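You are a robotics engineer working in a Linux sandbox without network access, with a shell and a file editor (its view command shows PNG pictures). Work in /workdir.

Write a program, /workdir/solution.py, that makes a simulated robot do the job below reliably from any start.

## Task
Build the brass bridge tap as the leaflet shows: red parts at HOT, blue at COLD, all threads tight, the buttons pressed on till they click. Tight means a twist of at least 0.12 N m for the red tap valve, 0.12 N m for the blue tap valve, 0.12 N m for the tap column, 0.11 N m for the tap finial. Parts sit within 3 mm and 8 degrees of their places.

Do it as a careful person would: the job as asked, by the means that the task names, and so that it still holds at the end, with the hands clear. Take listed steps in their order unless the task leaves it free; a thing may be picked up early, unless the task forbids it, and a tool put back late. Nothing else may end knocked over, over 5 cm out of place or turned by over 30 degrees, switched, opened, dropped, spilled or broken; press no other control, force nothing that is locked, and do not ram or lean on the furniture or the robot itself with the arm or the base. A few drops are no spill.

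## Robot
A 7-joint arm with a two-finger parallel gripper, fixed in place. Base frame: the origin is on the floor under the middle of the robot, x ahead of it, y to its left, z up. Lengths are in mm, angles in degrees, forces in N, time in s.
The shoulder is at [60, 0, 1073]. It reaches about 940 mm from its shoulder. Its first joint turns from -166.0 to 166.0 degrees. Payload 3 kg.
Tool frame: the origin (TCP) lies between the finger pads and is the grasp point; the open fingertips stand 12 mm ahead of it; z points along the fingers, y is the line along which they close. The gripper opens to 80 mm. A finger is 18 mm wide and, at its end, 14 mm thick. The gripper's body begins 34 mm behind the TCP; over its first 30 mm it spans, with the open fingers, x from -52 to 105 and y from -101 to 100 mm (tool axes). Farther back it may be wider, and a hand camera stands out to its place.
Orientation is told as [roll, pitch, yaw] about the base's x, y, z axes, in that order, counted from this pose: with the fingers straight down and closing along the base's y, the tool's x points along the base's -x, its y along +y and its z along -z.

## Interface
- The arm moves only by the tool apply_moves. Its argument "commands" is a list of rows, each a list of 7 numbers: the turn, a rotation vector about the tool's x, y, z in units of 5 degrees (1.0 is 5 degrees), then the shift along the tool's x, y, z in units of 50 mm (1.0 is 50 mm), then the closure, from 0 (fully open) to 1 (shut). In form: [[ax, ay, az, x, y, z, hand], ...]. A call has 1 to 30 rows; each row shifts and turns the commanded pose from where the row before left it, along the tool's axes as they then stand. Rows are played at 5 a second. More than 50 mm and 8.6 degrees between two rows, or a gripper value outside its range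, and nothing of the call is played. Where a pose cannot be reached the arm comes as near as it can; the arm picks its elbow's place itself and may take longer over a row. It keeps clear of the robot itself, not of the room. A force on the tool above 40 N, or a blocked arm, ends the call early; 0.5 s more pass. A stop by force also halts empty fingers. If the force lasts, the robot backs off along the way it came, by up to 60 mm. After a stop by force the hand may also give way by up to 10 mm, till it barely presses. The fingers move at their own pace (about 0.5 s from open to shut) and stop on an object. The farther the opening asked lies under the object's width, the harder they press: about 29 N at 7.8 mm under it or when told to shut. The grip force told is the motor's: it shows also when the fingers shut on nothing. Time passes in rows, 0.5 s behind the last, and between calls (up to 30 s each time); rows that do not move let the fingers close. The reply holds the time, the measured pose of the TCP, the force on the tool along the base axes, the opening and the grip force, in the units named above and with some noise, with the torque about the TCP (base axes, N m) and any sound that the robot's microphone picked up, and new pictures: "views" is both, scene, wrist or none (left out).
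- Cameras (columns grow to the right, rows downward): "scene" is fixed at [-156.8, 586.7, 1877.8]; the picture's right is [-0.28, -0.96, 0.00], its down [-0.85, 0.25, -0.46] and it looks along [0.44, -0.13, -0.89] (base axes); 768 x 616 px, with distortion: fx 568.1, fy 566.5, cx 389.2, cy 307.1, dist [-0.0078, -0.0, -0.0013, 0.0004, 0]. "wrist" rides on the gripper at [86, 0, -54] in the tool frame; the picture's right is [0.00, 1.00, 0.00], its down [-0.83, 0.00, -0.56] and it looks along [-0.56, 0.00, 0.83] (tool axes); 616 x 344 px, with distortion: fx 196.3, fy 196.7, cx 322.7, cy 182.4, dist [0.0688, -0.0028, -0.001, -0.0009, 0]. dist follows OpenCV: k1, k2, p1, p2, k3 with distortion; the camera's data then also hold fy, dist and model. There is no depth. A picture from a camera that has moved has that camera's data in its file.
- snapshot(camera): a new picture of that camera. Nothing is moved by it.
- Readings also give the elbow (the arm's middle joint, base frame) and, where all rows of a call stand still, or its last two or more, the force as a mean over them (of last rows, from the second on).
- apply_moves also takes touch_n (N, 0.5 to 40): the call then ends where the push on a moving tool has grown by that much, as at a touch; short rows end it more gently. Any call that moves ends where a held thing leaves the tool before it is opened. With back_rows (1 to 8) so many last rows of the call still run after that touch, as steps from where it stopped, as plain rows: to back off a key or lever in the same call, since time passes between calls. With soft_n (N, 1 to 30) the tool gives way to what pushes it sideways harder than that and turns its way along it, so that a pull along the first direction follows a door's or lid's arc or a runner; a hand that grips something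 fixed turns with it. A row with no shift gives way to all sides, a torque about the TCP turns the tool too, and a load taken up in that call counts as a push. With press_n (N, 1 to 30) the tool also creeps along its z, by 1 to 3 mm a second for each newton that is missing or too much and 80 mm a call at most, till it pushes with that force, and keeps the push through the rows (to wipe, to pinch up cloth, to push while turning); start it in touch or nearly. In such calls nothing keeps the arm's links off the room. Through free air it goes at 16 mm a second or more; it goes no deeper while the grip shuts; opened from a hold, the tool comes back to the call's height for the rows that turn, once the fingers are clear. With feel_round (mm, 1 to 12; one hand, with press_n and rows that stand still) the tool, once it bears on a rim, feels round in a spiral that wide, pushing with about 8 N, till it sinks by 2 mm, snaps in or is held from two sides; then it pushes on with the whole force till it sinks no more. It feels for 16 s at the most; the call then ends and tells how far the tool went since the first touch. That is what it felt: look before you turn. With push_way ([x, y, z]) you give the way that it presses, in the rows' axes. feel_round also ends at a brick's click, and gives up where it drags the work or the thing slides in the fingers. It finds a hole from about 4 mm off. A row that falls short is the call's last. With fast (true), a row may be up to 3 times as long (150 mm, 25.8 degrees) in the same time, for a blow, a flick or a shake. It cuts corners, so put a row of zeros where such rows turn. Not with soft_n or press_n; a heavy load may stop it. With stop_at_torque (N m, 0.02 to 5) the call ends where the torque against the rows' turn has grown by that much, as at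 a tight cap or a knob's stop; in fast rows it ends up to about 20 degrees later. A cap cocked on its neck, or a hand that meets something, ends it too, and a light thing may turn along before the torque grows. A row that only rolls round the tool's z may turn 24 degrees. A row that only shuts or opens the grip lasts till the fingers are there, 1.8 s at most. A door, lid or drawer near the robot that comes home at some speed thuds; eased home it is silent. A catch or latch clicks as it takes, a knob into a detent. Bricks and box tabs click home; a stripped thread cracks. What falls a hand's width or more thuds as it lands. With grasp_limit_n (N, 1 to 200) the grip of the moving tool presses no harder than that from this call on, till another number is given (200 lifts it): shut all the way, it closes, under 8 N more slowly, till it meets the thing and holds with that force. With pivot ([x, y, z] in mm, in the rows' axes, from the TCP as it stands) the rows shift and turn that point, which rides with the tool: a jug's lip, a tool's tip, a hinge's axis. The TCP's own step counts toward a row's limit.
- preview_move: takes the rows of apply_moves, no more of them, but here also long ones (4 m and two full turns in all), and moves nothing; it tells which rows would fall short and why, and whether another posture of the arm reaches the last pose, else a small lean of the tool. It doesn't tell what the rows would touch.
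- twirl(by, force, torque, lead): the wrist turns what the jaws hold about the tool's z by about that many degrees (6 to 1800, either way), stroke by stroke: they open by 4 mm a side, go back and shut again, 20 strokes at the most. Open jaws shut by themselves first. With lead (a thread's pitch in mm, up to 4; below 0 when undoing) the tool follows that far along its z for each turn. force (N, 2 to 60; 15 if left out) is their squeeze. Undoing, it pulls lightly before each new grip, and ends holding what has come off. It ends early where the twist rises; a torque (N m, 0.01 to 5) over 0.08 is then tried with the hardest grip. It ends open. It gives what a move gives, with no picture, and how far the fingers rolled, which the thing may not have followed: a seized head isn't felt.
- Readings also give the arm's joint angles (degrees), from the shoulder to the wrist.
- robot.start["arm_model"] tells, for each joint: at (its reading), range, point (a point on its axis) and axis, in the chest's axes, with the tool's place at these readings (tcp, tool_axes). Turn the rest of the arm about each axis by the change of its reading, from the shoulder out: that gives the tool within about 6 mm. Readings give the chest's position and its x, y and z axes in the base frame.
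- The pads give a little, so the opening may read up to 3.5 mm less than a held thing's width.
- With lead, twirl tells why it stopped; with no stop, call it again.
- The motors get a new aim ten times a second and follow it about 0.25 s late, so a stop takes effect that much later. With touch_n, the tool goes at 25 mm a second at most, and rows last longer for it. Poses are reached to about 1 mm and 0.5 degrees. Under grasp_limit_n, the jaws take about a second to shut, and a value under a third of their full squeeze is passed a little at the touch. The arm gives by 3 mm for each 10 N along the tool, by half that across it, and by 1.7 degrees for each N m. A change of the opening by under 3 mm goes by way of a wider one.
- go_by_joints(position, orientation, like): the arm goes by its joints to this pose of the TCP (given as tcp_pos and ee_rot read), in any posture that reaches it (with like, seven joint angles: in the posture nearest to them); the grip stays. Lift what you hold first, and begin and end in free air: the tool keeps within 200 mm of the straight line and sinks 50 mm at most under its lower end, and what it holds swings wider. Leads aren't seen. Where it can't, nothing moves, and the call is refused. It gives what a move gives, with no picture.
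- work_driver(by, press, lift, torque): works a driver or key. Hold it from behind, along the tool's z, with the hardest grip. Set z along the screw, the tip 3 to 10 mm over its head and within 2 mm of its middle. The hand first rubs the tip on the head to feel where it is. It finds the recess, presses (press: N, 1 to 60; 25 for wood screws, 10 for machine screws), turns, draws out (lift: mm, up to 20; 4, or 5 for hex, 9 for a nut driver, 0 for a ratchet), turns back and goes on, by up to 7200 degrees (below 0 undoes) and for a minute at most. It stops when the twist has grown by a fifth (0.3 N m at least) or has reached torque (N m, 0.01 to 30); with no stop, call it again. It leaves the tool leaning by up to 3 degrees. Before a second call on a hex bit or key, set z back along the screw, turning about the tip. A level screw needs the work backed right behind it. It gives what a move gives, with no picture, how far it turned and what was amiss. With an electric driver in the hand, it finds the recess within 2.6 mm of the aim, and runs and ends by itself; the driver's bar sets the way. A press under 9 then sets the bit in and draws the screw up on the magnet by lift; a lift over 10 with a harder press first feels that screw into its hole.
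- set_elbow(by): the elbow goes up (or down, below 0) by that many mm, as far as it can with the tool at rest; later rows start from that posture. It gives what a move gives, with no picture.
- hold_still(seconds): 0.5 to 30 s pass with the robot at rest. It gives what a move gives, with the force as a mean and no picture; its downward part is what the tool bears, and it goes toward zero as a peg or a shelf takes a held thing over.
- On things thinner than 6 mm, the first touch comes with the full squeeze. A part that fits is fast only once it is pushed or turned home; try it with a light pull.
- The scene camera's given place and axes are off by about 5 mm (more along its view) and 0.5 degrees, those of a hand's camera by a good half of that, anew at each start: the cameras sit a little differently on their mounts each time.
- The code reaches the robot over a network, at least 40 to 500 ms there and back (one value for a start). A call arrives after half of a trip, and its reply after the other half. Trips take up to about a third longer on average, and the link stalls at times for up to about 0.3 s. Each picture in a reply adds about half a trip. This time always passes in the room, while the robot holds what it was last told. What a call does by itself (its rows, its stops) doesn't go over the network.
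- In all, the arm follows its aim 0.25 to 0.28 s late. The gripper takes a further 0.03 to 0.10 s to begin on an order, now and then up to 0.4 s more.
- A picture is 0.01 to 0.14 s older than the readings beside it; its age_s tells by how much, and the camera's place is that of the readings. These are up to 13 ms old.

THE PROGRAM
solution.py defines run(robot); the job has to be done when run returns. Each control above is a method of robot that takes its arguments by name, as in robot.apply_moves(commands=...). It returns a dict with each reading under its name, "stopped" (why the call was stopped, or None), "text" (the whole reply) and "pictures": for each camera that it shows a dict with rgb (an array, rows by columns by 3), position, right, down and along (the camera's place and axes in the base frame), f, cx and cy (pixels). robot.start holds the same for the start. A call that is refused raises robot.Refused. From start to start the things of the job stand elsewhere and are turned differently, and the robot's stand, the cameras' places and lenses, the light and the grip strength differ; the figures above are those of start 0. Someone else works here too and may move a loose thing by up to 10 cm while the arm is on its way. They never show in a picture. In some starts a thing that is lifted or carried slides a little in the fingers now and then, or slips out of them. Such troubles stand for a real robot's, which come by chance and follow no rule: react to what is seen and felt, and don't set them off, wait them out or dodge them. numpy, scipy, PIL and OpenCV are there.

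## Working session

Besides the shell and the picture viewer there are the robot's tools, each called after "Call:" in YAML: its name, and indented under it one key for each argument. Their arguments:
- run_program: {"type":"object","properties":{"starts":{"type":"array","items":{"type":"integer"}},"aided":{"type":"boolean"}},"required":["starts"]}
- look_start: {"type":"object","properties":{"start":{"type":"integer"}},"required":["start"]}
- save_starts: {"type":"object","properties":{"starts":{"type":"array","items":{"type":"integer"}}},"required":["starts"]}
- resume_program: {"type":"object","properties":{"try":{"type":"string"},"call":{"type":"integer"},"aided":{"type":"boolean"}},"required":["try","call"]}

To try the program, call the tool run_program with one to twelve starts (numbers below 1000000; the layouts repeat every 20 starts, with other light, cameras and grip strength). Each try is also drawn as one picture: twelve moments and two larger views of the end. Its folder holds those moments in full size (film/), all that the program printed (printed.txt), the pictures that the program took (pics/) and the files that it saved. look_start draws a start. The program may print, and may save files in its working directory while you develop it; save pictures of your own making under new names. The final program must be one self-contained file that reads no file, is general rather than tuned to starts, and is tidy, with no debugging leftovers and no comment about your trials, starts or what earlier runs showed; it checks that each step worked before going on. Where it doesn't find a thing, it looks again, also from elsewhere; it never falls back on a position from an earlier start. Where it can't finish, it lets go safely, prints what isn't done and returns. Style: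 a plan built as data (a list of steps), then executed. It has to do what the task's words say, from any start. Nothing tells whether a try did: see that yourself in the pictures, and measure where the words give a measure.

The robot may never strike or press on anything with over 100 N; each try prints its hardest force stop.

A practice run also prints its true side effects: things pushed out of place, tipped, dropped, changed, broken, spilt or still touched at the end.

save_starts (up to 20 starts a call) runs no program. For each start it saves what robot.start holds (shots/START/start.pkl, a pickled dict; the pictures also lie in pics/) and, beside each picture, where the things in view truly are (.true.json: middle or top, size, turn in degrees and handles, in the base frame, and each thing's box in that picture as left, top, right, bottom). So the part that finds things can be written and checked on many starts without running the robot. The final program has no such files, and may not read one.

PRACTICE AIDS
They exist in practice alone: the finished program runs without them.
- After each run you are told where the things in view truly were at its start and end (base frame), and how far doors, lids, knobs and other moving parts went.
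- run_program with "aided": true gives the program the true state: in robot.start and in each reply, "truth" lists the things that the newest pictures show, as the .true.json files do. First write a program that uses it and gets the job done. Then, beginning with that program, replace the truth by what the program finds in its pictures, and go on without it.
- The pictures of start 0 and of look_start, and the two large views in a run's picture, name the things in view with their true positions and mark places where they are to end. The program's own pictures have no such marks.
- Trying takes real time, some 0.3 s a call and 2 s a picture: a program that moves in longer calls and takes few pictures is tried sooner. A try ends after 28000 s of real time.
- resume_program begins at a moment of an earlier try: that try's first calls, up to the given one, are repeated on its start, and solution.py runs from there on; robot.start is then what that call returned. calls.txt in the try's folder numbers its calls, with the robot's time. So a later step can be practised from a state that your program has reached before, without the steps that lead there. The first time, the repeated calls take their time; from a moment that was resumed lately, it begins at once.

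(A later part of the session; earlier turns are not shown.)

```bash
cd /workdir && cat src/h_plan*
```

```text
# ---------------------------------------------------------------- keeping clear

FINGERTIP = 12.3


def box_points(xs, ys, zs, spacing):
    """Points on the faces of a box that is given by its range along each axis."""
    ticks = [np.linspace(low, high, int(np.ceil((high - low) / spacing)) + 1) for low, high in (xs, ys, zs)]
    points = np.array(list(itertools.product(*ticks)))
    return points[np.any((points == points.min(0)) | (points == points.max(0)), axis=1)]


def finger_points(inner, outer):
    """The room that the fingers take while their gap changes between two widths."""
    points = box_points((0, 4), (0, 6), (0, 8), 1) * (4.75, 1 / 6, -5.8) + (-9.5, 0, FINGERTIP)
    thickness = np.clip(10 - 0.55 * points[:, 2], 14.5, 28)
    points[:, 1] = inner / 2 + points[:, 1] * ((outer - inner) / 2 + thickness)
    return np.vstack([points, points * (1, -1, 1)])


HAND_POINTS = np.vstack([box_points((-31, 31), (-101, 101), (-108, -34), 13),
                         box_points((-53, -31), (-26, 26), (-104, -42), 13),
                         box_points((31, 70), (-18, 18), (-110, -72), 13),
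                         box_points((70, 105), (-18, 18), (-95, -48), 13),
                         box_points((-50, 50), (-50, 50), (-240, -108), 25)])
HAND_REACH = 108.0


class Relief:
    """The heights of things as seen from above, each widened by a margin on demand."""

    def __init__(self, things, floor, middle):
        self.grid = Grid(middle, 720, 1.5)
        self.heights = np.full((self.grid.count, self.grid.count), floor, np.float32)
        for thing in things:
            points = thing.surface.astype(np.float32)
            np.maximum.at(self.heights, self.grid.index(points), points[:, 2])
        self.widened = {}

    def widen(self, margin):
        if margin not in self.widened:
            size = 2 * round(margin / self.grid.cell) + 1
            brush = cv2.getStructuringElement(cv2.MORPH_ELLIPSE if 3 < size < 20 else cv2.MORPH_RECT, (size, size))
            self.widened[margin] = cv2.dilate(self.heights, brush)
        return self.widened[margin]

    def under(self, points, margin):
        return self.widen(margin)[self.grid.index(points)]

    def room(self, points, height=None):
        """Level distances from points to the nearest thing over a height, or else to any step."""
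        closed = self.widen(3)
        plain = self.widen(4.5) - closed < 2 if height is None else closed <= height
        distances = cv2.distanceTransform(plain.astype(np.uint8), cv2.DIST_L2, 5)
        return distances[self.grid.index(points)] * self.grid.cell + 3

    def clearance(self, poses, points, margin):
        """For each pose, the least height over the relief of some points that ride with it."""
        points = points.astype(np.float32)
        gaps = [np.zeros(0)]
        for first in range(0, len(poses), 200):
            batch = poses[first:first + 200]
            placed = (points @ np.array([pose.R.T for pose in batch], np.float32)
                      + np.array([pose.p for pose in batch], np.float32)[:, None])
            gaps.append((placed[..., 2] - self.under(placed, margin)).min(1))
        return np.concatenate(gaps)


# ---------------------------------------------------------------- planning

NOT_UPRIGHT = 30.0


@dataclass
class Grasp:
    """The tool's pose in a part's frame, the width held, and the opening to come down with.

    A grasp that cannot lift its part has a slide: how far to draw it along the table.
    """
    tool: Pose
    width: float
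    opening: float
    cost: float = 0.0
    slide: np.ndarray = None


def cheapest_first(options, costs):
    return [options[i] for i in np.argsort(costs, kind="stable")]


def grip_axes(grip, pitches):
    """Tool axes in the part's frame for closing on a grip; at pitch 0 they point down its axis."""
    frame = swing(UP, grip.end - grip.start)
    leaning = [tool_axes(-90, pitch) for pitch in pitches]
    return [spun @ R for spun in (frame @ rot_z(angle) for angle in grip.flats or range(0, 360, 15)) for R in leaning]


def fitting_tools(kind, either_way=False):
    """Tool poses in a part's frame by which it can be fitted; one way round, the camera sees the spout's hub."""
    axes = [tool_axes(0), tool_axes(180)][:1 + either_way] if kind is SPOUT else grip_axes(kind.grips[0], [0])
    return [Pose(kind.held_at, R) for R in axes]


def fits_in_hand(points, width, opening):
    """Whether a part, given in the tool's frame, stays off the palm and lets the pads close."""
    x, y, z = points.T
    on_palm = (z < -31.5) & (x > -56) & (x < 34) | (z < -45)
    in_the_way = (np.abs(x) < 8) & (z < FINGERTIP) & (np.abs(y) > width / 2 + 2) & (np.abs(y) < opening / 2 + 30)
    return not (on_palm | in_the_way).any()


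def ways_down(kind, held, width):
    """The ways to set down a part that has this pose in the tool's frame, the best first.

    Each has a cost, the tool's direction that then points down, and the TCP's height over the table.
    """
    top = held.R @ kind.rest[2]
    if kind.flips and top[2] > 0:
        top = -top
    angles = np.radians(np.arange(-80, 81, 4))
    downs = np.vstack([-top, np.stack([np.sin(angles), 0 * angles, np.cos(angles)], axis=1)])
    corners = vec((31, 101, -34), (-53, 26, -42), (105, 18, -48), (-31, 101, -34), (-50, 50, -108))
    tips = vec((9.5, width / 2 + 21, FINGERTIP), (-9.5, width / 2 + 21, FINGERTIP))
    sideways = np.column_stack([downs[:, 0], np.abs(downs[:, 1]), downs[:, 2]])
    hand = np.maximum((sideways @ corners.T).max(1) + 6, (sideways @ tips.T).max(1) + 1.5)
    part = (downs @ held.to_world(kind.shape.hull).T).max(1)
    drop, tilt = np.maximum(hand - part, 0), angle_between(-downs, top)
    upright = tilt < kind.steady
    costs = (np.where(upright, 12 * (tilt / kind.steady) ** 2, NOT_UPRIGHT + np.abs(tilt - 90 * kind.topples) / 3)
             + np.where(drop < np.where(upright, kind.steady / 6, 6), 1.5 * drop, 500)
             + (angle_between(downs, UP) / 35) ** 2)
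    return cheapest_first(list(zip(costs, downs, np.maximum(hand, part))), costs)


class Planner:
    """Finds tool poses that the arm can reach and that keep it clear of what is on the table."""

    def __init__(self, kinematics, world):
        self.kinematics, self.world = kinematics, world

    def relief(self, without=(), extra=()):
        things = [thing for thing in self.world.things if thing not in without] + list(extra)
        return Relief(things, self.world.floor, self.world.body.pose.p)

    def reachable(self, poses, relief):
        """Which poses the arm reaches with travel to spare and its forearm over the relief."""
        spare, joints = self.kinematics.solve(poses)
        forearm = np.linspace(joints[:, 3], joints[:, 5], 7, axis=1)
        return (spare > 5) & ((forearm[..., 2] - relief.under(forearm, 50)).min(1) > 70)

    def first_reachable(self, options, poses_of, relief):
        """The first of some options all of whose poses are reachable, or None."""
        for first in range(0, len(options), 40):
            batch = options[first:first + 40]
            fine = self.reachable([pose for option in batch for pose in poses_of(option)], relief)
            fine = fine.reshape(len(batch), -1).all(1)
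            if fine.any():
                return batch[fine.argmax()]
        return None

    def efforts(self, start, goals):
        """About how many seconds it takes to get from a pose to each of some others."""
        leans, twists = self.kinematics.leans_and_twists([start, *goals])
        angles = np.hypot(twists - twists[0], np.degrees(np.linalg.norm(leans - leans[0], axis=1)))
        return np.maximum(angles[1:] / 35, [np.linalg.norm(goal.p - start.p) / 200 for goal in goals])

    def route(self, start, goal, opening, held=None):
        """Poses from straight over the start to straight over the goal that pass above everything."""
        length, angle = self.kinematics.span(start, goal)
        rows = max(length / 42, angle / 7)
        shares = np.linspace(0, 1, int(3 * rows) + 2)
        poses = self.kinematics.between(start, goal, shares)
        for pose in poses[1:-1]:
            pose.p += level(self.kinematics.bearing(pose.p)) * max(0, 310 - self.kinematics.distance(pose.p))
        points = np.vstack([HAND_POINTS, finger_points(opening, opening)] + ([held.surface[::7]] if held else []))
        lift = np.maximum(16 - self.relief().clearance(poses, points, 13), 0)
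        apart = np.maximum(np.abs(shares[:, None] - shares) * rows - 0.6, 0)
        lift = np.maximum((lift - 35 * apart).max(1), 0)
        return [pose.moved(height * UP) for pose, height in zip(poses, lift)]

    def vantage(self, place, distance, near, unlike=()):
        """A handy pose from which the hand camera sees a place, and from another side than before."""
        relief = self.relief()
        axes = [near.R] + [self.kinematics.facing(place, twist, outward)
                           for twist in range(-90, 200, 30) for outward in (0, 20, 40)]
        rays = unit(vec((-0.45, 0, 1), (-0.45, 0.55, 1), (-0.45, -0.55, 1), (-0.27, 0, 1), (-0.8, 0, 1)))
        poses, costs = [], []
        for R, ray, stretch in itertools.product(axes, rays, (1, 1.3, 1.7)):
            sight = R @ ray
            if sight[2] < -0.6:
                line = place - sight * np.arange(35, stretch * distance, 8)[:, None]
                hidden = np.any(line[:, 2] < relief.under(line, 7))
                alike = sum(max(0, 42 - angle_between(sight, place - pose.to_world(CAMERA_PLACE))) for pose in unlike)
                poses.append(Pose(place - sight * stretch * distance - R @ CAMERA_PLACE, R))
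                costs.append(8 * hidden + alike / 4 + 12 * (stretch - 1))
        poses = cheapest_first(poses, costs + self.efforts(near, poses))
        return self.first_reachable(self.in_free_air(poses, relief), lambda pose: [pose], relief)

    def in_free_air(self, poses, relief):
        points = np.vstack([HAND_POINTS, finger_points(OPEN_WIDE, OPEN_WIDE)])
        return list(itertools.compress(poses, relief.clearance(poses, points, 13) > 18))

    def clear_grasps(self, thing, grip, tools, relief, most_lift):
        """Grasps from tool poses in a part's frame, each raised till it touches nothing else."""
        up = thing.pose.R[2]
        tools = [tool for tool in tools if up @ tool.axis < -0.35 and abs(up @ tool.R[:, 1]) < 0.6]
        poses = [thing.pose @ tool for tool in tools]
        palm = relief.clearance(poses, HAND_POINTS, 7) - 4
        grasps = []
        for play, margin, cost in ((14, 4.5, 0), (9, 3, 3), (5, 1.5, 10)):
            opening = max(grip.width, grip.clear_width) + play
            fingers = relief.clearance(poses, finger_points(grip.width + 2 * margin, opening), margin) - 1.5
            lifts = np.maximum(-np.minimum(palm, fingers), 0)
            for i in np.flatnonzero(lifts < most_lift):
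                tool = tools[i].moved(lifts[i] * up)
                covered = grip.covered(tool)
                if covered > 3 and fits_in_hand(tool.to_local(thing.shape.points[::5]), grip.width, opening):
                    grasps.append(Grasp(tool, grip.width, opening, cost + 1.5 * max(8 - covered, 0)))
        return grasps

    def best_grasp(self, thing, grasps, near, relief):
        def poses(grasp):
            return [thing.pose @ grasp.tool, (thing.pose @ grasp.tool).moved(50 * UP)]
        efforts = self.efforts(near, [thing.pose @ grasp.tool for grasp in grasps])
        return self.first_reachable(cheapest_first(grasps, efforts + [grasp.cost for grasp in grasps]), poses, relief)

    def fitting_grasp(self, thing, near, relief, either_way=True, places=()):
        """A grasp by which a part can be fitted; places are poses that it must then be able to take."""
        grasps = self.clear_grasps(thing, thing.kind.grips[0], fitting_tools(thing.kind, either_way), relief, 2.0)
        if places:
            grasps = [grasp for grasp in grasps
                      if self.reachable([place @ grasp.tool for place in places], relief).all()]
        return self.best_grasp(thing, grasps, near, relief)

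    def shifting_grasp(self, thing, near, relief):
        """A grasp by which a part can be set down elsewhere, as nearly upright as may be."""
        best = None
        for aside in (0, 3.5, 7):
            grasps = [best] if best else []
            for rank, grip in enumerate(thing.kind.grips):
                tools = [Pose(grip.middle - R @ vec(x, 0, depth), R)
                         for R in grip_axes(grip, range(-180, 180, 8)) for x in {-aside, aside} for depth in (1, 6)]
                for grasp in self.clear_grasps(thing, grip, tools, relief, 16):
                    pose = thing.pose @ grasp.tool
                    grasp.cost += (ways_down(thing.kind, grasp.tool.inverse(), grip.width)[0][0] + rank + aside / 3
                                   + (angle_between(pose.axis, -UP) / 35) ** 2 + 25 * pose.R[2, 1] ** 2)
                    grasps += [grasp] * int(grasp.cost < 400)
            best = self.best_grasp(thing, grasps, near, relief)
            if best and best.cost < 10:
                break
        return best

    def sliding_grasp(self, spout, near, relief):
        """A grasp on the spout's hub, with the shortest clear way to where the spout can be lifted."""
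        tools = [Pose(SPOUT_HUB.middle - R[:, 2], R) for R in grip_axes(SPOUT_HUB, (-10, 0, 10))]
        grasp = self.best_grasp(spout, self.clear_grasps(spout, SPOUT_HUB, tools, relief, 16), near, relief)
        if not grasp:
            return None
        tool, slides = spout.pose @ grasp.tool, []
        hand = np.vstack([HAND_POINTS, finger_points(grasp.width, grasp.opening)])
        for way in range(0, 360, 4):
            line = np.arange(24, 260, 12)[:, None] * level(way)
            clear = ((relief.clearance([spout.pose.moved(slide) for slide in line], SPOUT.shape.points[::11], 4.5) > -3)
                     & (relief.clearance([tool.moved(slide) for slide in line], hand, 4.5) > 1))
            slides += list(line[np.cumprod(clear) > 0])
        known_table = cKDTree(self.world.bare_spots)
        for slide in sorted(slides, key=np.linalg.norm):
            ends = [Thing(SPOUT, spout.pose.moved(slide - unit(slide) * short)) for short in (12, 0)]
            if (known_table.query(ends[1].centre)[0] < 70 and all(self.fitting_grasp(end, near, relief) for end in ends)
                    and self.reachable([tool.moved(slide)], relief)[0]):
                return Grasp(grasp.tool, grasp.width, grasp.opening, slide=slide)
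        return None

    def moving_grasp(self, thing, near, relief):
        """The best grasp of any sort by which to get a part away from where it is."""
        return (self.fitting_grasp(thing, near, relief) or self.shifting_grasp(thing, near, relief)
                or (self.sliding_grasp(thing, near, relief) if thing.kind is SPOUT else None))

    def free_spots(self, kind, near, relief, shunned):
        """Bare places on the table within easy reach, the handiest first, with a cost for each."""
        spots, floor = self.world.bare_spots, self.world.floor
        distances = self.kinematics.distance(spots)
        room = relief.room(spots) * (np.abs(relief.under(spots, 3) - spots[:, 2]) < 1.5)
        costs = (np.linalg.norm(spots - near.p, axis=1) / 100 + np.maximum(np.abs(distances - 550) - 110, 0) / 8
                 + np.maximum(kind.shape.radius + 35 - room, 0) / 3
                 + np.maximum(HAND_REACH + 25 - relief.room(spots, floor + 50), 0) / 8)
        for other in self.world.loose if kind.topples else []:
            costs += np.maximum(HAND_REACH + 25 - np.linalg.norm(spots - other.centre, axis=1), 0) / 15
        for other in shunned:
            costs += np.maximum(HAND_REACH + 60 - np.linalg.norm(spots - other.centre, axis=1), 0) / 4
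        order = [i for i in np.argsort(costs) if room[i] > min(kind.shape.radius, 30) + 12][:60]
        return spots[order], costs[order]

    def next_tool(self, held, tool, upright):
        """The pose in which the hand will take up again what it sets down, counted from the tool's."""
        thing, kind = Thing(held.kind, tool @ held.pose), held.kind
        floor = thing.surface[:, 2].min()
        if upright:
            thing.pose = thing.pose.turned(swing(thing.pose.R @ kind.rest[2], UP), thing.centre)
            thing.pose.p[2] += floor - thing.surface[:, 2].min()
            return tool.inverse() @ min((thing.pose @ grasp for grasp in fitting_tools(kind)), key=tool.angle_to)
        grasp = kind.topples and self.shifting_grasp(thing, tool, Relief([], floor, thing.centre))
        return tool.inverse() @ thing.pose @ grasp.tool if grasp else Pose()

    def putting_pose(self, held, width, near, reserved, shunned=()):
        """Where the tool sets the held part down on a free spot, away from things yet to come."""
        relief = self.relief(extra=reserved)
        spots, spot_costs = self.free_spots(held.kind, near, relief, shunned)
        for cost, down, height in ways_down(held.kind, held.pose, width)[:12:2]:
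            axes = turns(np.outer(range(0, 360, 20), UP)) @ swing(DOWNWARD @ down, -UP) @ DOWNWARD
            poses = [Pose(spot - (R @ held.centre) * (1, 1, 0) + height * UP, R) for spot in spots for R in axes]
            costs = np.repeat(spot_costs, len(axes)) + self.efforts(near, poses)
            under = relief.under(np.array([pose.to_world(held.surface[::9]) for pose in poses]), 7)
            fine = ((np.abs(under - np.repeat(spots[:, 2:], len(axes), axis=0)).max(1) < 1.5)
                    & (relief.clearance(poses, HAND_POINTS, 7) > 4)
                    & (relief.clearance(poses, finger_points(width, width + 12), 4.5) > 1))
            again = self.next_tool(held, poses[costs.argmin()], cost < NOT_UPRIGHT)
            tools = [pose @ again for pose in poses]
            costs += 40 * ((relief.clearance(tools, HAND_POINTS, 10) < 3.5) | ~self.reachable(tools, relief))
            poses = cheapest_first(list(itertools.compress(poses, fine)), costs[fine])
            pose = self.first_reachable(poses, lambda pose: [pose, pose.moved(50 * UP)], relief)
            if pose:
                return pose
        return None
```

```bash
cd /workdir && cat src/i_hand* src/j_survey*
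```

```text
# ---------------------------------------------------------------- looking, picking and putting down

TABLE_REACH = 650.0
SWEEP_HEIGHT = 360.0
# Arcs to look from: radius, the wrist's twist, its outward tip, and bearings from the tap's.
SWEEP = [(470, 0, -18, (-50, -25, 0, 25, 50)), (660, 175, 25, (-39, -13, 13, 39))]
WIDER_SWEEP = [(600, 175, 30, (-52, -26, 0, 26, 52)), (430, 0, -35, (-62, -37, -12, 12, 37, 62))]


class Hand:
    """Looks, picks up and puts down, keeping the world up to date as it does."""

    def __init__(self, arm, world):
        self.arm, self.world = arm, world
        self.planner = Planner(arm.kinematics, world)
        self.held = None
        self.held_width = 0.0
        self.lost_at = None

    def travel(self, goal, rest=0):
        """Goes to a pose over everything in the way, and feels its way down to it."""
        arm = self.arm
        route = self.planner.route(arm.pose, goal, max(arm.opening, arm.width), self.held)
        if route[0].p[2] > arm.pose.p[2] + 10:
            self.check(arm.go(route[0], pace=25))
        sinks = route[-1].p[2] > goal.p[2] + 12
        self.check(arm.go(*route[1:-1], route[-1] if sinks else goal, rest=0 if sinks else rest))
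        if sinks:
            self.check(arm.go(goal, pace=10, rest=rest, touch_n=6))

    def check(self, arrived=True):
        if self.held and ("left the tool" in self.arm.stopped or self.arm.opening < self.held_width - 6):
            name, self.held, self.lost_at = self.held.kind.name, None, self.arm.pose.p
            raise Setback(f"the {name} slipped out of the fingers")
        if not arrived:
            raise Setback(f"a move ended early: {self.arm.stopped or 'out of reach'}")

    def look_from(self, pose):
        if pose is None:
            raise Setback("there is no pose to look from")
        if not self.held:
            self.arm.width = OPEN_WIDE
        self.travel(pose, rest=1)
        return self.arm.look()

    def look_round(self, place, distance, near=None):
        """Two views of a place from different sides, the second one handy for a pose."""
        first = self.planner.vantage(place, distance, near or self.arm.pose)
        second = first and self.planner.vantage(place, distance, first, unlike=[first])
        if near and second:
            first, second = second, first
        return [self.look_from(first), self.look_from(second)]

    def sweep(self, arcs=SWEEP):
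        """Pictures from high over the table, along arcs round the robot's stand."""
        kinematics, views = self.arm.kinematics, []
        middle = vec(*kinematics.shoulder[:2], self.world.floor + SWEEP_HEIGHT)
        for radius, twist, outward, bearings in arcs:
            eyes = [middle + radius * level(kinematics.bearing(self.world.body.pose.p) + b) for b in bearings]
            axes = [kinematics.facing(eye, twist, outward) for eye in eyes]
            poses = [Pose(eye - R @ CAMERA_PLACE, R) for eye, R in zip(eyes, axes)]
            to_first, to_last = self.planner.efforts(self.arm.pose, [poses[0], poses[-1]])
            views += [self.look_from(pose) for pose in (poses if to_first < to_last else poses[::-1])]
        return views

    def find_tap(self):
        """Finds the tap again after it has been moved."""
        world = self.world
        for distance in (260, 340):
            views = self.look_round(world.body.pose.at(60), distance)
            if world.track_tap(views):
                return
            before = world.body.pose
            world.move_tap(face_labels(spot_body(views, Grid(before.p, 280, 4.0), world.floor)[1], views))
            if world.track_tap(views):
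                return
            world.move_tap(before)
        raise Setback("the tap body is not to be seen")

    def review(self, views, place, reach):
        """Brings the parts round a place up to date, after making sure of the tap."""
        agreement, area = self.world.tap_agreement(views)
        if area > 2000 and agreement < 0.3:
            self.find_tap()
        self.world.find_parts(views, place, reach)

    def inspect(self, thing, near=None):
        """Takes a close look at a loose part; gives what is now known of it, or None if it is gone."""
        for _ in range(3):
            place = thing.centre
            distance = 135 + 1.3 * thing.shape.radius
            self.review(self.look_round(place, distance, near), place, 50 + thing.shape.radius)
            alike = [other for other in self.world.loose if other.kind is thing.kind and other.near(place, 130)]
            if not alike:
                self.lost_at = place
                return None
            thing = min(alike, key=lambda other: np.linalg.norm(other.centre - place))
            if np.linalg.norm(thing.centre - place) < 30:
                break
        return thing

    def search(self, kind):
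        """Looks for a part: round the place where one was lost, then all over the table."""
        world = self.world
        if self.lost_at is not None:
            place, self.lost_at = vec(*self.lost_at[:2], world.floor + 10), None
            self.review(self.look_round(place, 270), place, 170)
        for arcs in (SWEEP, WIDER_SWEEP):
            if not any(thing.kind is kind for thing in world.loose):
                self.review(self.sweep(arcs), world.body.pose.p, TABLE_REACH)

    def measure_held(self, view):
        """Corrects the held part's pose by a picture: it may have slid down, and a long one swung.

        The pads fix its place across them, so what the fit finds there is the camera's error.
        """
        part, hinge = Thing(self.held.kind, view.tool @ self.held.pose), view.tool.R[:, 1]
        down = unit(hinge * hinge[2] - UP)
        ways = np.array([np.r_[hinge, 0, 0, 0], np.r_[down, 0, 0, 0],
                         np.r_[np.radians(np.cross(hinge, part.centre - view.tool.at(4))), hinge],
                         np.r_[np.cross(hinge, down), 0, 0, 0]])
        ways = ways[:2 + (part.shape.radius > 28) + (part.kind is SPOUT)]
        ranges = [(-0.6, 0, 0.6), range(-5, 10), np.linspace(-12, 12, 21), range(-3, 4)]
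        steps = np.array(list(itertools.product(*ranges[:len(ways)])))
        motions, centre = steps @ ways, part.centre
        poses = [part.pose.turned(R, centre).moved(shift) for R, shift in zip(turns(motions[:, 3:]), motions[:, :3])]
        scores = edge_shares(part, view, poses) - 0.004 * np.abs(steps).sum(1)
        options = [(pose, ways.T) for pose in [part.pose, *cheapest_first(poses, -scores)[:5]]]
        things, merits = Witnesses([view], centre).rate(part.kind, options, by_colour=part.kind is not SPOUT)
        merits[0] += 0.04
        best = things[merits.argmax()]
        self.held.pose = view.tool.inverse() @ best.pose.moved(hinge * dot(hinge, centre - best.centre))

    def close_on(self, thing, grasp):
        """Comes down on a part and grips it."""
        arm, pose = self.arm, thing.pose @ grasp.tool
        way_in = unit(pose.axis - UP)
        arm.width = grasp.opening
        self.travel(pose.moved(-way_in * 30))
        self.check(arm.go(pose.moved(-way_in * 8), pace=8, touch_n=4))
        if arm.go(pose, pace=4, touch_n=4):
            arm.settle(pose, within=0.8, tries=1)
        self.check(np.linalg.norm(arm.pose.p - pose.p) < 3)
        planned = grasp.tool.inverse()
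        held = planned.moved(((arm.pose.inverse() @ thing.pose).p - planned.p) * (1, 0, 1))
        arm.grip(0)
        if not -4.5 < arm.opening - grasp.width < 3.5:
            found = arm.opening
            arm.grip(grasp.opening)
            raise Setback(f"the fingers closed to {found:.0f} mm on the {thing.kind.name}")
        self.held, self.held_width = Thing(thing.kind, held), arm.opening

    def pick(self, thing, grasp):
        self.close_on(thing, grasp)
        self.world.loose.remove(thing)
        self.check(self.arm.go(self.arm.pose.moved(45 * UP), pace=12))

    def slide(self, thing, grasp):
        """Draws a part along the table."""
        arm = self.arm
        self.close_on(thing, grasp)
        arm.go(arm.pose.moved(grasp.slide), pace=5, touch_n=8)
        thing.pose = arm.pose @ self.held.pose
        self.let_go()

    def let_go(self, play=11.0):
        """Opens the fingers and draws them off."""
        arm = self.arm
        self.held = None
        arm.grip(min(arm.opening + play, OPEN_WIDE))
        arm.go(arm.pose.moved(unit(UP - arm.pose.axis) * 28), pace=10)

    def put_down(self, reserved, shunned=()):
        """Sets the held part on a free spot, as nearly upright as it can be."""
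        arm = self.arm
        self.measure_held(arm.look())
        pose = self.planner.putting_pose(self.held, self.held_width, arm.pose, reserved, shunned)
        if pose is None:
            raise Setback(f"there is no free spot for the {self.held.kind.name}")
        self.travel(pose.moved(18 * UP))
        arm.go(pose.moved(-1.5 * UP), pace=2.5, touch_n=2.5)
        self.check()
        self.world.loose.append(Thing(self.held.kind, arm.pose @ self.held.pose))
        self.let_go()
# ---------------------------------------------------------------- the first look round

USUAL_TABLE_HEIGHT = 900.0


def spot_tap(arm):
    """The body's rough place from the fixed camera, with the arm drawn aside if it hides it."""
    kinematics = arm.kinematics
    grid = Grid(kinematics.shoulder, 900, 5.0)
    sightings = []
    for bearing in (0, 45, -45):
        sightings.append(spot_body([arm.overview()], grid, USUAL_TABLE_HEIGHT))
        if sightings[-1][0] > 0.22:
            break
        aside = kinematics.shoulder + 330 * level(bearing) + 200 * UP
        arm.go(Pose(aside, kinematics.facing(aside, 0)))
    return Thing(BODY, max(sightings, key=lambda sighting: sighting[0])[1])


def locate_tap(world, views):
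    """The body's pose to a few mm, from the sweep's pictures."""
    body = world.body
    grid = Grid(body.pose.p, 300, 4.0)
    sightings = [spot_body(views, grid, world.floor + rise) for rise in range(-60, 61, 20)]
    pose = face_labels(max(sightings, key=lambda sighting: sighting[0])[1], views)
    body.pose = Witnesses(views, pose.at(60), most=7).climb(BODY.shape, pose, -np.inf, 1.6, 9, UPRIGHT)[1]
    fit_edges([body], views, SLIDE_AND_SPIN, (5, 4, 3, 3))


def feel_height(hand):
    """Sets the body's height by touching the middle post with the shut fingers."""
    arm, body = hand.arm, hand.world.body
    poses = [Pose(body.pose.at(RIM_HEIGHT + FINGERTIP + 28), tool_axes(body.pose.yaw + side)) for side in (-90, 90)]
    poses = cheapest_first(poses, hand.planner.efforts(arm.pose, poses))
    above = hand.planner.first_reachable(poses, lambda pose: [pose], hand.planner.relief()) or poses[0]
    arm.width = 0.0
    hand.travel(above)
    if arm.go(above.moved(-45 * UP), pace=3, touch_n=3):
        raise Setback("the tap body was not under the fingers")
    arm.play([], rest=6, press_n=3)
    body.pose = Pose((*body.pose.p[:2], arm.pose.p[2] - FINGERTIP - RIM_HEIGHT), body.pose.R)
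    arm.go(above, pace=15)


def circle_tap(hand):
    """Close pictures of the body from four sides."""
    kinematics, planner = hand.arm.kinematics, hand.planner
    place, relief = hand.world.body.pose.at(RIM_HEIGHT), planner.relief()
    poses = []
    for twist in (170, 90, 0, -80):
        axes = [kinematics.facing(place, twist, outward) for outward in (0, 10, 20, 30)]
        options = [Pose(place - R @ (CAMERA_PLACE + distance * unit(vec(-0.4, 0, 0.9))), R)
                   for distance in (195, 230, 270) for R in axes]
        options = [pose for pose in planner.in_free_air(options, relief) if pose.p[2] > place[2] + 75]
        poses.append(planner.first_reachable(options, lambda pose: [pose], relief))
    return [hand.look_from(pose) for pose in poses if pose]


def calibrate(world, camera, far_views, near_views):
    """Fits the body and the camera's mount together; tells how well they then match the pictures."""
    fit_edges([world.body], far_views, SLIDE_AND_SPIN, (5, 4, 3, 3))
    fit_edges([world.body], far_views, SLIDE_AND_SPIN, (4, 3, 3), camera=camera)
    reaches = [6, 5, 4, 4] + [3] * 6 + [2] * 6 + [1.5] * 4
    return fit_edges([world.body], far_views + near_views, SLIDE_AND_SPIN, reaches, camera=camera)


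def survey(arm):
    """Finds the tap, trues up the hand camera on it and maps the table; gives the hand for that world."""
    arm.camera = Camera()
    world = World(spot_tap(arm))
    hand = Hand(arm, world)
    arm.go(arm.pose.moved(max(world.floor + 285 - arm.pose.p[2], 0) * UP))
    views = hand.sweep()
    arm.camera.wood = wood_colour(views)
    locate_tap(world, views)
    world.find_scenery(views, arm.kinematics.shoulder)
    close_views = circle_tap(hand)
    fit_edges([world.body], close_views, SLIDE_AND_SPIN, (6, 4, 3))
    feel_height(hand)
    for view in views:
        view.forget()
    world.usual_match = calibrate(world, arm.camera, views, close_views)
    if world.usual_match < 0.2:
        raise Setback("the pictures of the tap body do not agree")
    views += close_views
    world.find_scenery(views, arm.kinematics.shoulder)
    world.find_parts(views, world.body.pose.p, TABLE_REACH)
    world.find_peg(views)
    world.find_bare_spots(views)
    return hand


def first_look(arm):
    """Surveys the table, again if that goes wrong; gives the hand for the job, or None."""
    for _ in range(3):
        try:
            return survey(arm)
        except Setback as setback:
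            print(f"first look: {setback}")
            arm.go(arm.pose.moved(max(USUAL_TABLE_HEIGHT + 300 - arm.pose.p[2], 0) * UP), pace=20)
    return None
```

```bash
cd /workdir && cat src/k_job*; cat dev/hooks.py dev/ed.py dev/build.py dev/tr.sh
```

```text
# ---------------------------------------------------------------- the job

TWIST, LEAST_TWIST = 0.2, 0.145
STROKE = 140
HOT, MIDDLE, COLD = -POST_SPACING, 0.0, POST_SPACING


@dataclass(eq=False)
class Step:
    """A part and its post, with the heights of its foot over the table.

    The part first meets the tap at entry and stays on by itself below safe. The hand takes it down
    to release, and it ends at home. It is screwed in if it has a lead, and has a yaw if that matters.
    """
    kind: Kind
    post: float
    entry: float
    safe: float
    release: float
    home: float
    lead: float = 0.0
    yaw: float = None
    clicks: bool = False

    def __str__(self):
        place = {HOT: "HOT", MIDDLE: "the middle post", COLD: "COLD"}[self.post]
        return f"{self.kind.name} at {place}"

    @property
    def falls(self):
        """Whether the part goes the last of its way by its weight."""
        return self.release > self.home and not self.lead

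    def pose(self, body, height, spin=0.0):
        return body.pose @ Pose((self.post, 0, height), rot_z((self.yaw or 0) + spin))

    def spin_of(self, body, pose):
        """How far a part is turned about the post, and the nearest turn with which it is right."""
        spin = pose.yaw - body.pose.yaw - (self.yaw or 0)
        return spin, spin if self.yaw is None else spin - wrap(spin, self.kind.period)


PLAN = [
    Step(SEAT, HOT, entry=90, safe=88, release=86, home=68),
    Step(SEAT, COLD, entry=90, safe=88, release=86, home=68),
    Step(RED_VALVE, HOT, entry=90, safe=89.3, release=88, home=82.3, lead=2.0),
    Step(BLUE_VALVE, COLD, entry=90, safe=89.3, release=88, home=82.3, lead=2.0),
    Step(COVER, HOT, entry=140, safe=110, release=90, home=90),
    Step(COVER, COLD, entry=140, safe=110, release=90, home=90),
    Step(HANDLE, HOT, entry=140, safe=128, release=117, home=117, yaw=0),
    Step(HANDLE, COLD, entry=140, safe=128, release=117, home=117, yaw=0),
    Step(RED_BUTTON, HOT, entry=140, safe=136.5, release=133, home=133, clicks=True),
    Step(BLUE_BUTTON, COLD, entry=140, safe=136.5, release=133, home=133, clicks=True),
    Step(COLUMN, MIDDLE, entry=90, safe=89.3, release=88, home=82.3, lead=2.0),
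    Step(SEAL, MIDDLE, entry=210, safe=203, release=168, home=145.3),
    Step(SPOUT, MIDDLE, entry=210, safe=170, release=154, home=154, yaw=-90),
    Step(SEAL, MIDDLE, entry=210, safe=203, release=190.4, home=190.4),
    Step(FINIAL, MIDDLE, entry=210, safe=209.3, release=208, home=200, lead=1.0),
]


class Builder:
    """Carries out the steps of a plan one by one."""

    def __init__(self, hand, plan):
        self.hand, self.arm, self.world, self.planner = hand, hand.arm, hand.world, hand.planner
        self.plan = plan
        self.placed = {}
        self.begun, self.fast, self.done = set(), set(), set()
        self.shifts = Counter()

    def build(self):
        for step in self.plan:
            self.carry_out(step)
        for _ in range(2):
            disturbed = self.disturbed()
            if not disturbed:
                return
            for step in disturbed:
                self.carry_out(step)

    def carry_out(self, step):
        """Works at a step till a look at its post shows that it is done."""
        for _ in range(10):
            try:
                if self.hand.held:
                    self.hand.put_down(self.coming())
                if step in self.begun and self.examine(step):
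                    return
                if step in self.placed:
                    self.retake(step)
                else:
                    self.make_room(step)
                    self.fetch(step)
                    self.insert(step)
                self.fasten(step)
                if self.confirm(step, [self.withdraw(step)]):
                    return
            except Setback as setback:
                print(f"{step}: {setback}")
        raise Impasse(f"the {step} does not come right")

    # Getting hold of a part

    def coming(self, until=None):
        """The parts that the plan will add before a step, or in all, in their places."""
        steps = self.plan[:self.plan.index(until)] if until else self.plan
        return [Thing(step.kind, step.pose(self.world.body, step.home)) for step in steps if step not in self.placed]

    def in_the_way(self, thing, step):
        """Whether the hand would hit a loose part while it works at a post."""
        palm = step.pose(self.world.body, step.home).to_world(step.kind.held_at) + 28 * UP
        offsets = thing.surface - palm
        near = np.linalg.norm(offsets[:, :2], axis=1) < HAND_REACH + 10
        return thing.kind is not step.kind and np.any(near & (offsets[:, 2] > 0))

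    def gets_shut_in(self, thing):
        """Whether the growing tap would keep the hand from a loose part."""
        coming = self.coming([step for step in self.plan if step.kind is thing.kind][-1])
        if not coming or not thing.near(self.world.body.centre, 250):
            return False
        grasp = self.planner.fitting_grasp(thing, self.arm.pose, self.planner.relief(self.world.loose, coming))
        return not grasp

    def make_room(self, step):
        for _ in range(6):
            awkward = [thing for thing in self.world.loose if self.shifts[thing.kind] < 3 * thing.kind.count
                       and (self.in_the_way(thing, step) or self.gets_shut_in(thing))]
            if not awkward:
                return
            self.shifts[awkward[0].kind] += 1
            thing = self.hand.inspect(awkward[0])
            if thing:
                self.shift(thing)

    def fitting_grasp(self, thing):
        return self.planner.fitting_grasp(thing, self.arm.pose, self.planner.relief([thing]), either_way=False)

    def candidates(self, kind):
        """The loose parts of a kind, after a search if none is known."""
        for _ in range(3):
            if any(thing.kind is kind for thing in self.world.loose):
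                return [thing for thing in self.world.loose if thing.kind is kind]
            self.hand.search(kind)
        raise Impasse(f"no {kind.name} is to be seen")

    def fetch(self, step):
        """Takes a part in the grasp for fitting it, first setting it down better if need be."""
        for _ in range(6):
            options = [(thing, self.fitting_grasp(thing)) for thing in self.candidates(step.kind)]
            costs = [(grasp.cost if grasp else 20) - 20 * thing.clarity for thing, grasp in options]
            thing, grasp = cheapest_first(options, costs)[0]
            thing = self.hand.inspect(thing, grasp and thing.pose @ grasp.tool)
            if thing:
                grasp = self.fitting_grasp(thing)
                if grasp:
                    return self.hand.pick(thing, grasp)
                self.shift(thing)
        raise Setback(f"the {step.kind.name} cannot be got hold of")

    def shift(self, thing, blocked=()):
        """Sets an inspected part down on a free spot, or else a neighbour that keeps the hand from it."""
        hand, planner = self.hand, self.planner

        def grasp_without(neighbours):
            return planner.moving_grasp(thing, self.arm.pose, planner.relief([thing, *neighbours]))
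        grasp = grasp_without([])
        if grasp and grasp.slide is not None:
            return hand.slide(thing, grasp)
        if grasp:
            hand.pick(thing, grasp)
            return hand.put_down(self.coming(), blocked)
        blockers = [other for other in self.world.loose if other is not thing and other not in blocked
                    and other.near(thing.centre, HAND_REACH + 2 * thing.shape.radius)]
        if len(blocked) > 1 or not grasp_without(blockers):
            raise Setback(f"there is no way to grasp the {thing.kind.name}")
        for other in sorted(blockers, key=lambda other: -np.linalg.norm(other.centre - thing.centre)):
            if grasp_without([rest for rest in blockers if rest is not other]):
                blockers.remove(other)
        blocker = hand.inspect(blockers[0])
        if blocker:
            self.shift(blocker, [*blocked, thing])

    # Bringing it onto its post

    def tool_for(self, step, height, spin):
        return step.pose(self.world.body, height, spin) @ self.hand.held.pose.inverse()

    def foot_height(self):
        return (self.arm.pose @ self.hand.held.pose).p[2] - self.world.floor

    def choose_spin(self, step):
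        """The held part's turn on its post that suits the arm, keeps the hand clear and is right if it can be."""
        planner, relief = self.planner, self.planner.relief()
        spins = np.arange(0, 360, 15)
        spins = spins[relief.clearance([self.tool_for(step, step.release, spin) for spin in spins], HAND_POINTS, 5) > 0]
        costs = planner.efforts(self.arm.pose, [self.tool_for(step, step.entry, spin) for spin in spins])
        if step.yaw is not None:
            costs += np.abs(wrap(spins, step.kind.period))

        def poses(spin):
            stroke = [self.tool_for(step, step.release, spin - angle) for angle in range(0, STROKE + 1, 35)]
            return [self.tool_for(step, step.entry + 22, spin), *stroke[:None if step.lead else 1]]
        spin = planner.first_reachable(cheapest_first(spins, costs), poses, relief)
        if spin is None:
            raise Setback("the arm cannot bring it to its post like this")
        return spin

    def aim(self, step):
        """Holds the part just over its post, by a fresh look at both; gives its spin."""
        hand, arm = self.hand, self.arm
        for _ in range(4):
            spin = self.choose_spin(step)
            hover = self.tool_for(step, step.entry + 22, spin)
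            hand.travel(hover, rest=1)
            view = arm.look()
            hand.measure_held(view)
            if not self.world.track_tap([view], [Thing(step.kind, arm.pose @ hand.held.pose)]):
                hand.find_tap()
                continue
            better = self.tool_for(step, step.entry + 22, spin)
            if np.linalg.norm(better.p - hover.p) < 6 and better.angle_to(hover) < 6:
                over = self.tool_for(step, step.entry + 4, spin)
                hand.check(arm.go(over, pace=6, touch_n=4))
                arm.settle(over)
                return spin
        raise Setback("it cannot be lined up with its post")

    def lower(self, step, spin, feel=True):
        """Takes the held part down its post; tells whether it may then be let go."""
        hand, arm = self.hand, self.arm
        unhindered = arm.go(self.tool_for(step, step.release - (1 if step.falls else 5), spin), pace=2.5, touch_n=5)
        hand.check()
        if unhindered:
            return step.falls
        if self.foot_height() > step.release + 1.3 and (feel or self.foot_height() < step.entry - 4):
            arm.play([], rest=10, press_n=5, feel_round=3)
            hand.check()
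            if step.lead and "it sank" in arm.stopped:
                return self.foot_height() < step.entry + 1
        return self.foot_height() < step.safe

    def insert(self, step):
        self.begun.add(step)
        self.arm.heard.clear()
        for attempt in range(3):
            if self.lower(step, self.aim(step), feel=attempt > 0):
                return self.note(step, step.pose(self.world.body, step.home))
            self.hand.check(self.arm.go(self.arm.pose.moved((step.entry + 8 - self.foot_height()) * UP), pace=4))
        raise Setback("it does not go onto its post")

    def retake(self, step):
        """Grips a part that sits wrong on its post, and turns and pushes it home."""
        hand, arm, part = self.hand, self.arm, self.placed[step]
        stack = [self.placed[other] for other in self.plan[self.plan.index(step):]
                 if other.post == step.post and other in self.placed]
        spin, right = step.spin_of(self.world.body, part.pose)
        grasp = self.planner.fitting_grasp(part, arm.pose, self.planner.relief(stack),
                                           places=[step.pose(self.world.body, step.release, right)])
        if not grasp:
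            raise Setback("it cannot be gripped on its post")
        hand.close_on(part, grasp)
        try:
            if step.lead and step in self.fast:
                self.fast.remove(step)
                arm.call("twirl", by=-720, force=30, torque=2 * TWIST, lead=-step.lead)
                raise Setback("it was tight before it was home")
            arm.go(*[self.tool_for(step, self.foot_height(), angle)
                     for angle in np.linspace(spin, right, int(abs(right - spin) / 5) + 2)], pace=3, touch_n=7)
            arm.heard.clear()
            self.lower(step, right)
        except Setback:
            hand.let_go()
            raise

    # Making it fast

    def fasten(self, step):
        """Screws the held part in or presses it on, if it needs that, and opens the fingers."""
        arm = self.arm
        self.hand.held = None
        if step.lead:
            return self.tighten(step)
        for force in (8, 18) if step.clicks else ():
            if "snap" not in arm.heard:
                arm.play([], rest=12, press_n=force)
        if "snap" in arm.heard:
            self.fast.add(step)
        arm.grip(arm.opening + 9)

    def tighten(self, step):
        """Screws a part home; a thin one is squeezed harder, and may let the fingers slip a little early."""
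        arm = self.arm
        for _ in range(6):
            arm.call("twirl", by=1800, force=round(400 / step.kind.grips[0].width), torque=TWIST, lead=step.lead)
            arm.width = arm.opening
            slipped_at = re.search(r"at about (\d+\.\d+)", arm.stopped)
            if "rose to the torque" in arm.stopped or slipped_at and float(slipped_at[1]) > LEAST_TWIST:
                return self.fast.add(step)
        raise Setback("it does not get tight")

    def withdraw(self, step):
        """Rises from a post and looks down at it."""
        rise = max(step.entry + 50 - (self.arm.pose.p[2] - self.world.floor), 30)
        self.hand.check(self.arm.go(self.arm.pose.moved(rise * UP), pace=14, rest=1))
        return self.arm.look()

    # Checking

    def note(self, step, pose):
        """Keeps in mind where a step's part sits on the tap, or with no pose that it is not there."""
        if step in self.placed:
            self.world.tap.remove(self.placed.pop(step))
        if pose is not None:
            self.placed[step] = Thing(step.kind, pose)
            self.world.tap.append(self.placed[step])

    def gauge(self, step, views):
        """The pose in which the views show a step's part on its post, or None."""
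        world, kind = self.world, step.kind
        others = [thing for thing in world.tap if thing is not self.placed.get(step)]
        spins = [0] if step.yaw is None else range(0, kind.period, 6)
        poses = [step.pose(world.body, height, spin) for height in np.arange(step.home, step.entry + 3, 3.5)
                 for spin in spins]
        world.explain(views, [])
        score, pose = find_on_post(kind, poses, views, others, step.yaw is not None)
        stands_out = kind is SPOUT or BRASS not in kind.colours
        if score > (0.6 if stands_out else 0.8) - 0.15 * (step in self.placed):
            return pose
        in_bore = kind is SEAT and shows_in_bore(poses[0].at(kind.shape.high[2]), views, world.body)
        return poses[0] if in_bore else None

    def is_right(self, step, pose):
        spin, right = step.spin_of(self.world.body, pose)
        low_enough = pose.p[2] - self.world.floor < (step.release if step.falls else step.home) + 2.3
        fast_enough = step in self.fast or not (step.lead or step.clicks)
        return low_enough and fast_enough and abs(spin - right) < 4 and pose.tilt < 6

    def confirm(self, step, views, final=False):
        """Whether the views show a step as done. Only final ones may tell that its part is gone."""
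        pose = self.gauge(step, views) if self.world.track_tap(views) or final else None
        if pose is not None or final:
            self.note(step, pose)
        self.done.discard(step)
        if pose is not None and self.is_right(step, pose):
            self.done.add(step)
        return step in self.done

    def examine(self, step):
        """Looks closely at a post from two sides; tells whether the step is done."""
        hand, world = self.hand, self.world
        for attempt in range(2):
            place = step.pose(world.body, max(step.home, RIM_HEIGHT)).to_world(step.kind.shape.centre)
            views = hand.look_round(place, 125 + 1.2 * step.kind.shape.radius)
            if attempt or world.track_tap(views):
                break
            hand.find_tap()
        if not self.confirm(step, views, final=True) and step not in self.placed:
            self.begun.discard(step)
            self.fast.discard(step)
            hand.lost_at = place if hand.lost_at is None else hand.lost_at
        return step in self.done

    def disturbed(self):
        """Takes a last look at the parts that can turn or come off; gives the steps that need work."""
        views = self.hand.look_round(self.world.body.pose.at(160), 260)
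        topmost = {step.post: step for step in self.plan}.values()
        return [step for step in self.plan
                if (step.yaw is not None or step in topmost) and not self.confirm(step, views)]

    def stand_clear(self):
        """Sets down what is still held and takes the hand up out of the way."""
        hand, arm = self.hand, self.arm
        try:
            if hand.held:
                hand.put_down([])
        except Setback:
            arm.go(arm.pose.moved((self.world.floor - arm.pose.p[2]) * UP), pace=4, touch_n=3)
            hand.let_go()
        arm.go(arm.pose.moved(max(self.world.floor + 340 - arm.pose.p[2], 0) * UP), pace=20)


def run(robot):
    arm = Arm(robot)
    hand = first_look(arm)
    if hand is None:
        print("Not done: the tap body was not found, so no part is fitted.")
        return
    builder = Builder(hand, PLAN)
    try:
        builder.build()
    except (Setback, Impasse) as trouble:
        print(f"Giving up: {trouble}")
    finally:
        builder.stand_clear()
        undone = [str(step) for step in PLAN if step not in builder.done]
        print("Not done: " + ", ".join(undone) if undone else "The tap is built.")


# ================= practice hooks
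import sys, time, pickle, json, traceback
sys.path.insert(0, '/workdir/dev')
from logrobot import Logged
_plain_run = run
NAMES = {'bridge tap body': BODY, 'valve seat': SEAT, 'valve cover': COVER, 'cross handle': HANDLE, 'spout seal': SEAL, 'swan spout': SPOUT,
         'red tap valve': RED_VALVE, 'blue tap valve': BLUE_VALVE, 'red tap button': RED_BUTTON, 'blue tap button': BLUE_BUTTON,
         'tap column': COLUMN, 'tap finial': FINIAL}
_S = {}
def _fmt(x): return np.array2string(np.round(np.asarray(x, float), 1), separator=',', suppress_small=True).replace(' ', '')
def _vs_truth(t):
    c = [u for u in (_S['r'].seen or []) if NAMES.get(u['name']) is t.kind]
    s = f"{t.kind.name} c={_fmt(t.centre)} tilt={t.pose.tilt:.0f} m={t.clarity:.2f}"
    if c:
        u = min(c, key=lambda u: np.linalg.norm(t.centre - u['centre'])); s += f" err={_fmt(t.centre - u['centre'])} truetilt={u['tilt']}"
    return s
def _state():
    h = _S.get('hand')
    if not h: return None
    w = h.world; d = lambda ts: [(t.kind.name, t.pose.p, t.pose.R) for t in ts]
    return dict(n=_S['r'].n, tap=d(w.tap), scenery=d(w.scenery), loose=d(w.loose), held=d([h.held] if h.held else []), usual=w.usual_match,
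                mount=(h.arm.camera.mount.p, h.arm.camera.mount.R), wood=h.arm.camera.wood, width=h.arm.width, held_width=h.held_width)
def _hook(owner, name, after=None, before=None):
    old = owner[name] if isinstance(owner, dict) else getattr(owner, name)
    def new(*a, **k):
        if before: _S['r'].say(f'> {name}', before(*a, **k))
        t0 = time.process_time(); out = old(*a, **k)
        if after: _S['r'].say(f'< {name}', after(out, *a, **k), f'cpu={time.process_time() - t0:.1f}')
        return out
    owner.__setitem__(name, new) if isinstance(owner, dict) else setattr(owner, name, new)
def _held(h): return f"held p={_fmt(h.held.pose.p)} tilt={_fmt(Rotation.from_matrix(swing(-UP, h.held.pose.axis)).as_rotvec(degrees=True))}"
_old_init = Hand.__init__
def _init(s, *a): _old_init(s, *a); _S['hand'] = s
Hand.__init__ = _init
_old_look = Arm.look
def _look(s):
    f = sys._getframe(1); names = []
    while f and len(names) < 4:
        if f.f_code.co_name not in ('new', 'look_from', 'look_round', '<listcomp>'): names.append(f.f_code.co_name)
        f = f.f_back
    _S['r'].tag = dict(by=names, step=_S.get('step'), state=_state()); return _old_look(s)
Arm.look = _look
def _begin(s, step):
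    _S['step'] = PLAN.index(step); return f"======== {_S['step']} {step} t={s.arm.reply['time']} cpu={time.process_time():.0f}"
_hook(Builder, 'carry_out', before=_begin)
_hook(globals(), 'locate_tap', lambda o, w, v: _vs_truth(w.body))
_hook(globals(), 'feel_height', lambda o, h: h.world.floor)
_hook(globals(), 'calibrate', lambda o, w, c, *a: f"{o:.2f} {_vs_truth(w.body)} mount={_fmt(c.mount.p)}")
def _surveyed(h, arm):
    pickle.dump(h.world.bare_spots, open('bare.pkl', 'wb'))
    return f"missing={[k.name for k in h.world.missing()]} spots={len(h.world.bare_spots)}"
_hook(globals(), 'survey', _surveyed)
_hook(Hand, 'inspect', lambda o, *a, **k: o and _vs_truth(o))
_old_review = Hand.review
def _review(s, views, place, reach):
    pickle.dump(dict(n=_S['r'].n, count=len(views), place=place, reach=reach, state=_state()), open('reviews.pkl', 'ab')); _old_review(s, views, place, reach)
Hand.review = _review
_hook(Hand, 'search', before=lambda s, k: k.name)
_hook(Hand, 'find_tap', before=lambda s: '')
_hook(Hand, 'pick', lambda o, s, t, g: f"{_held(s)} w={s.held_width}", lambda s, t, g: f"{t.kind.name} cost={g.cost:.1f} open={g.opening} lean={angle_between((t.pose @ g.tool).axis, -UP):.0f}")
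_hook(Hand, 'slide', lambda o, s, t, g: _vs_truth(t), lambda s, t, g: _fmt(g.slide))
_hook(Hand, 'measure_held', lambda o, s, *a, **k: _held(s))
_hook(Hand, 'put_down', lambda o, s, *a: _vs_truth(s.world.loose[-1]), lambda s, *a: '')
_hook(World, 'track_tap', lambda o, s, *a, **k: f"{o} p={_fmt(s.body.pose.p)} yaw={s.body.pose.yaw:.2f}")
_hook(Builder, 'shift', before=lambda s, t, *a, **k: t.kind.name)
_plain_foot = Builder.foot_height
def _gauged(o, s, step, views):
    if o is None: return f'{step} None views={len(views)}'
    a, b = step.spin_of(s.world.body, o)
    return f'{step} dz={o.p[2] - s.world.floor - step.home:.1f} yaw={a - b:.1f} tilt={o.tilt:.0f} views={len(views)}'
_hook(Builder, 'gauge', _gauged)
_hook(Builder, 'retake', before=lambda s, t: str(t))
_hook(Builder, 'lower', lambda o, s, *a, **k: f"{o} foot={_plain_foot(s):.1f}")
_print = print
def print(*a): _S['r'].say('PRINT', *a); _print(*a)
def run(robot):
    _S['r'] = r = Logged(robot)
    pickle.dump(robot.start, open('start.pkl', 'wb'))
    try:
        _plain_run(r)
    except Exception:
        r.say(traceback.format_exc()); _print(traceback.format_exc()[-600:])
    import resource
    r.say('end cpu', time.process_time(), 'MB', resource.getrusage(resource.RUSAGE_SELF).ru_maxrss // 1024)
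def sub(name,old,new,count=1):
    p=f'/workdir/src/{name}.py'; s=open(p).read()
    assert s.count(old)>=1,(name,old[:70]); assert count!=1 or s.count(old)==1,('many',name,old[:70])
    open(p,'w').write(s.replace(old,new))
def swap(name,start,end,new):
    """replaces from the line containing start up to (not including) end"""
    p=f'/workdir/src/{name}.py'; s=open(p).read(); assert s.count(start)==1,(s.count(start),start)
    i=s.index(start); j=s.index(end,i+len(start)) if end else len(s)
    open(p,'w').write(s[:i]+new+s[j:])
import glob, sys
parts=[open(f).read().strip('\n') for f in sorted(glob.glob('/workdir/src/*.py'))]
s='\n\n\n'.join(parts)+'\n'
if len(sys.argv)>1:
    s+=open('/workdir/dev/hooks.py').read()
    for extra in sys.argv[2:]: s+='\n'+extra+'\n'
compile(s,'solution.py','exec'); open('/workdir/solution.py','w').write(s); print(len(s.split('\n')),'lines')
#!/bin/bash
# trace summary: tr.sh run [from-step] [to-step] [width]
awk -v a="${2:--1}" -v b="${3:-99}" 'BEGIN{s=-1} /========/{s=$5} s>=a && s<=b' $1/trace.txt | grep -E "^#|twirl|stopped|heard|reach|press" | sed 's/the force on the tool changed by as much as was asked.*got/TOUCH/; s/apply_ comma/n/; s/; the commanded pose is now the measured one//; s/ cpu=0\.[0-9]$//; s/ r=\[[^]]*\]//; s/mean force: \[[^]]*\]//' | cut -c1-${4:-220}
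```

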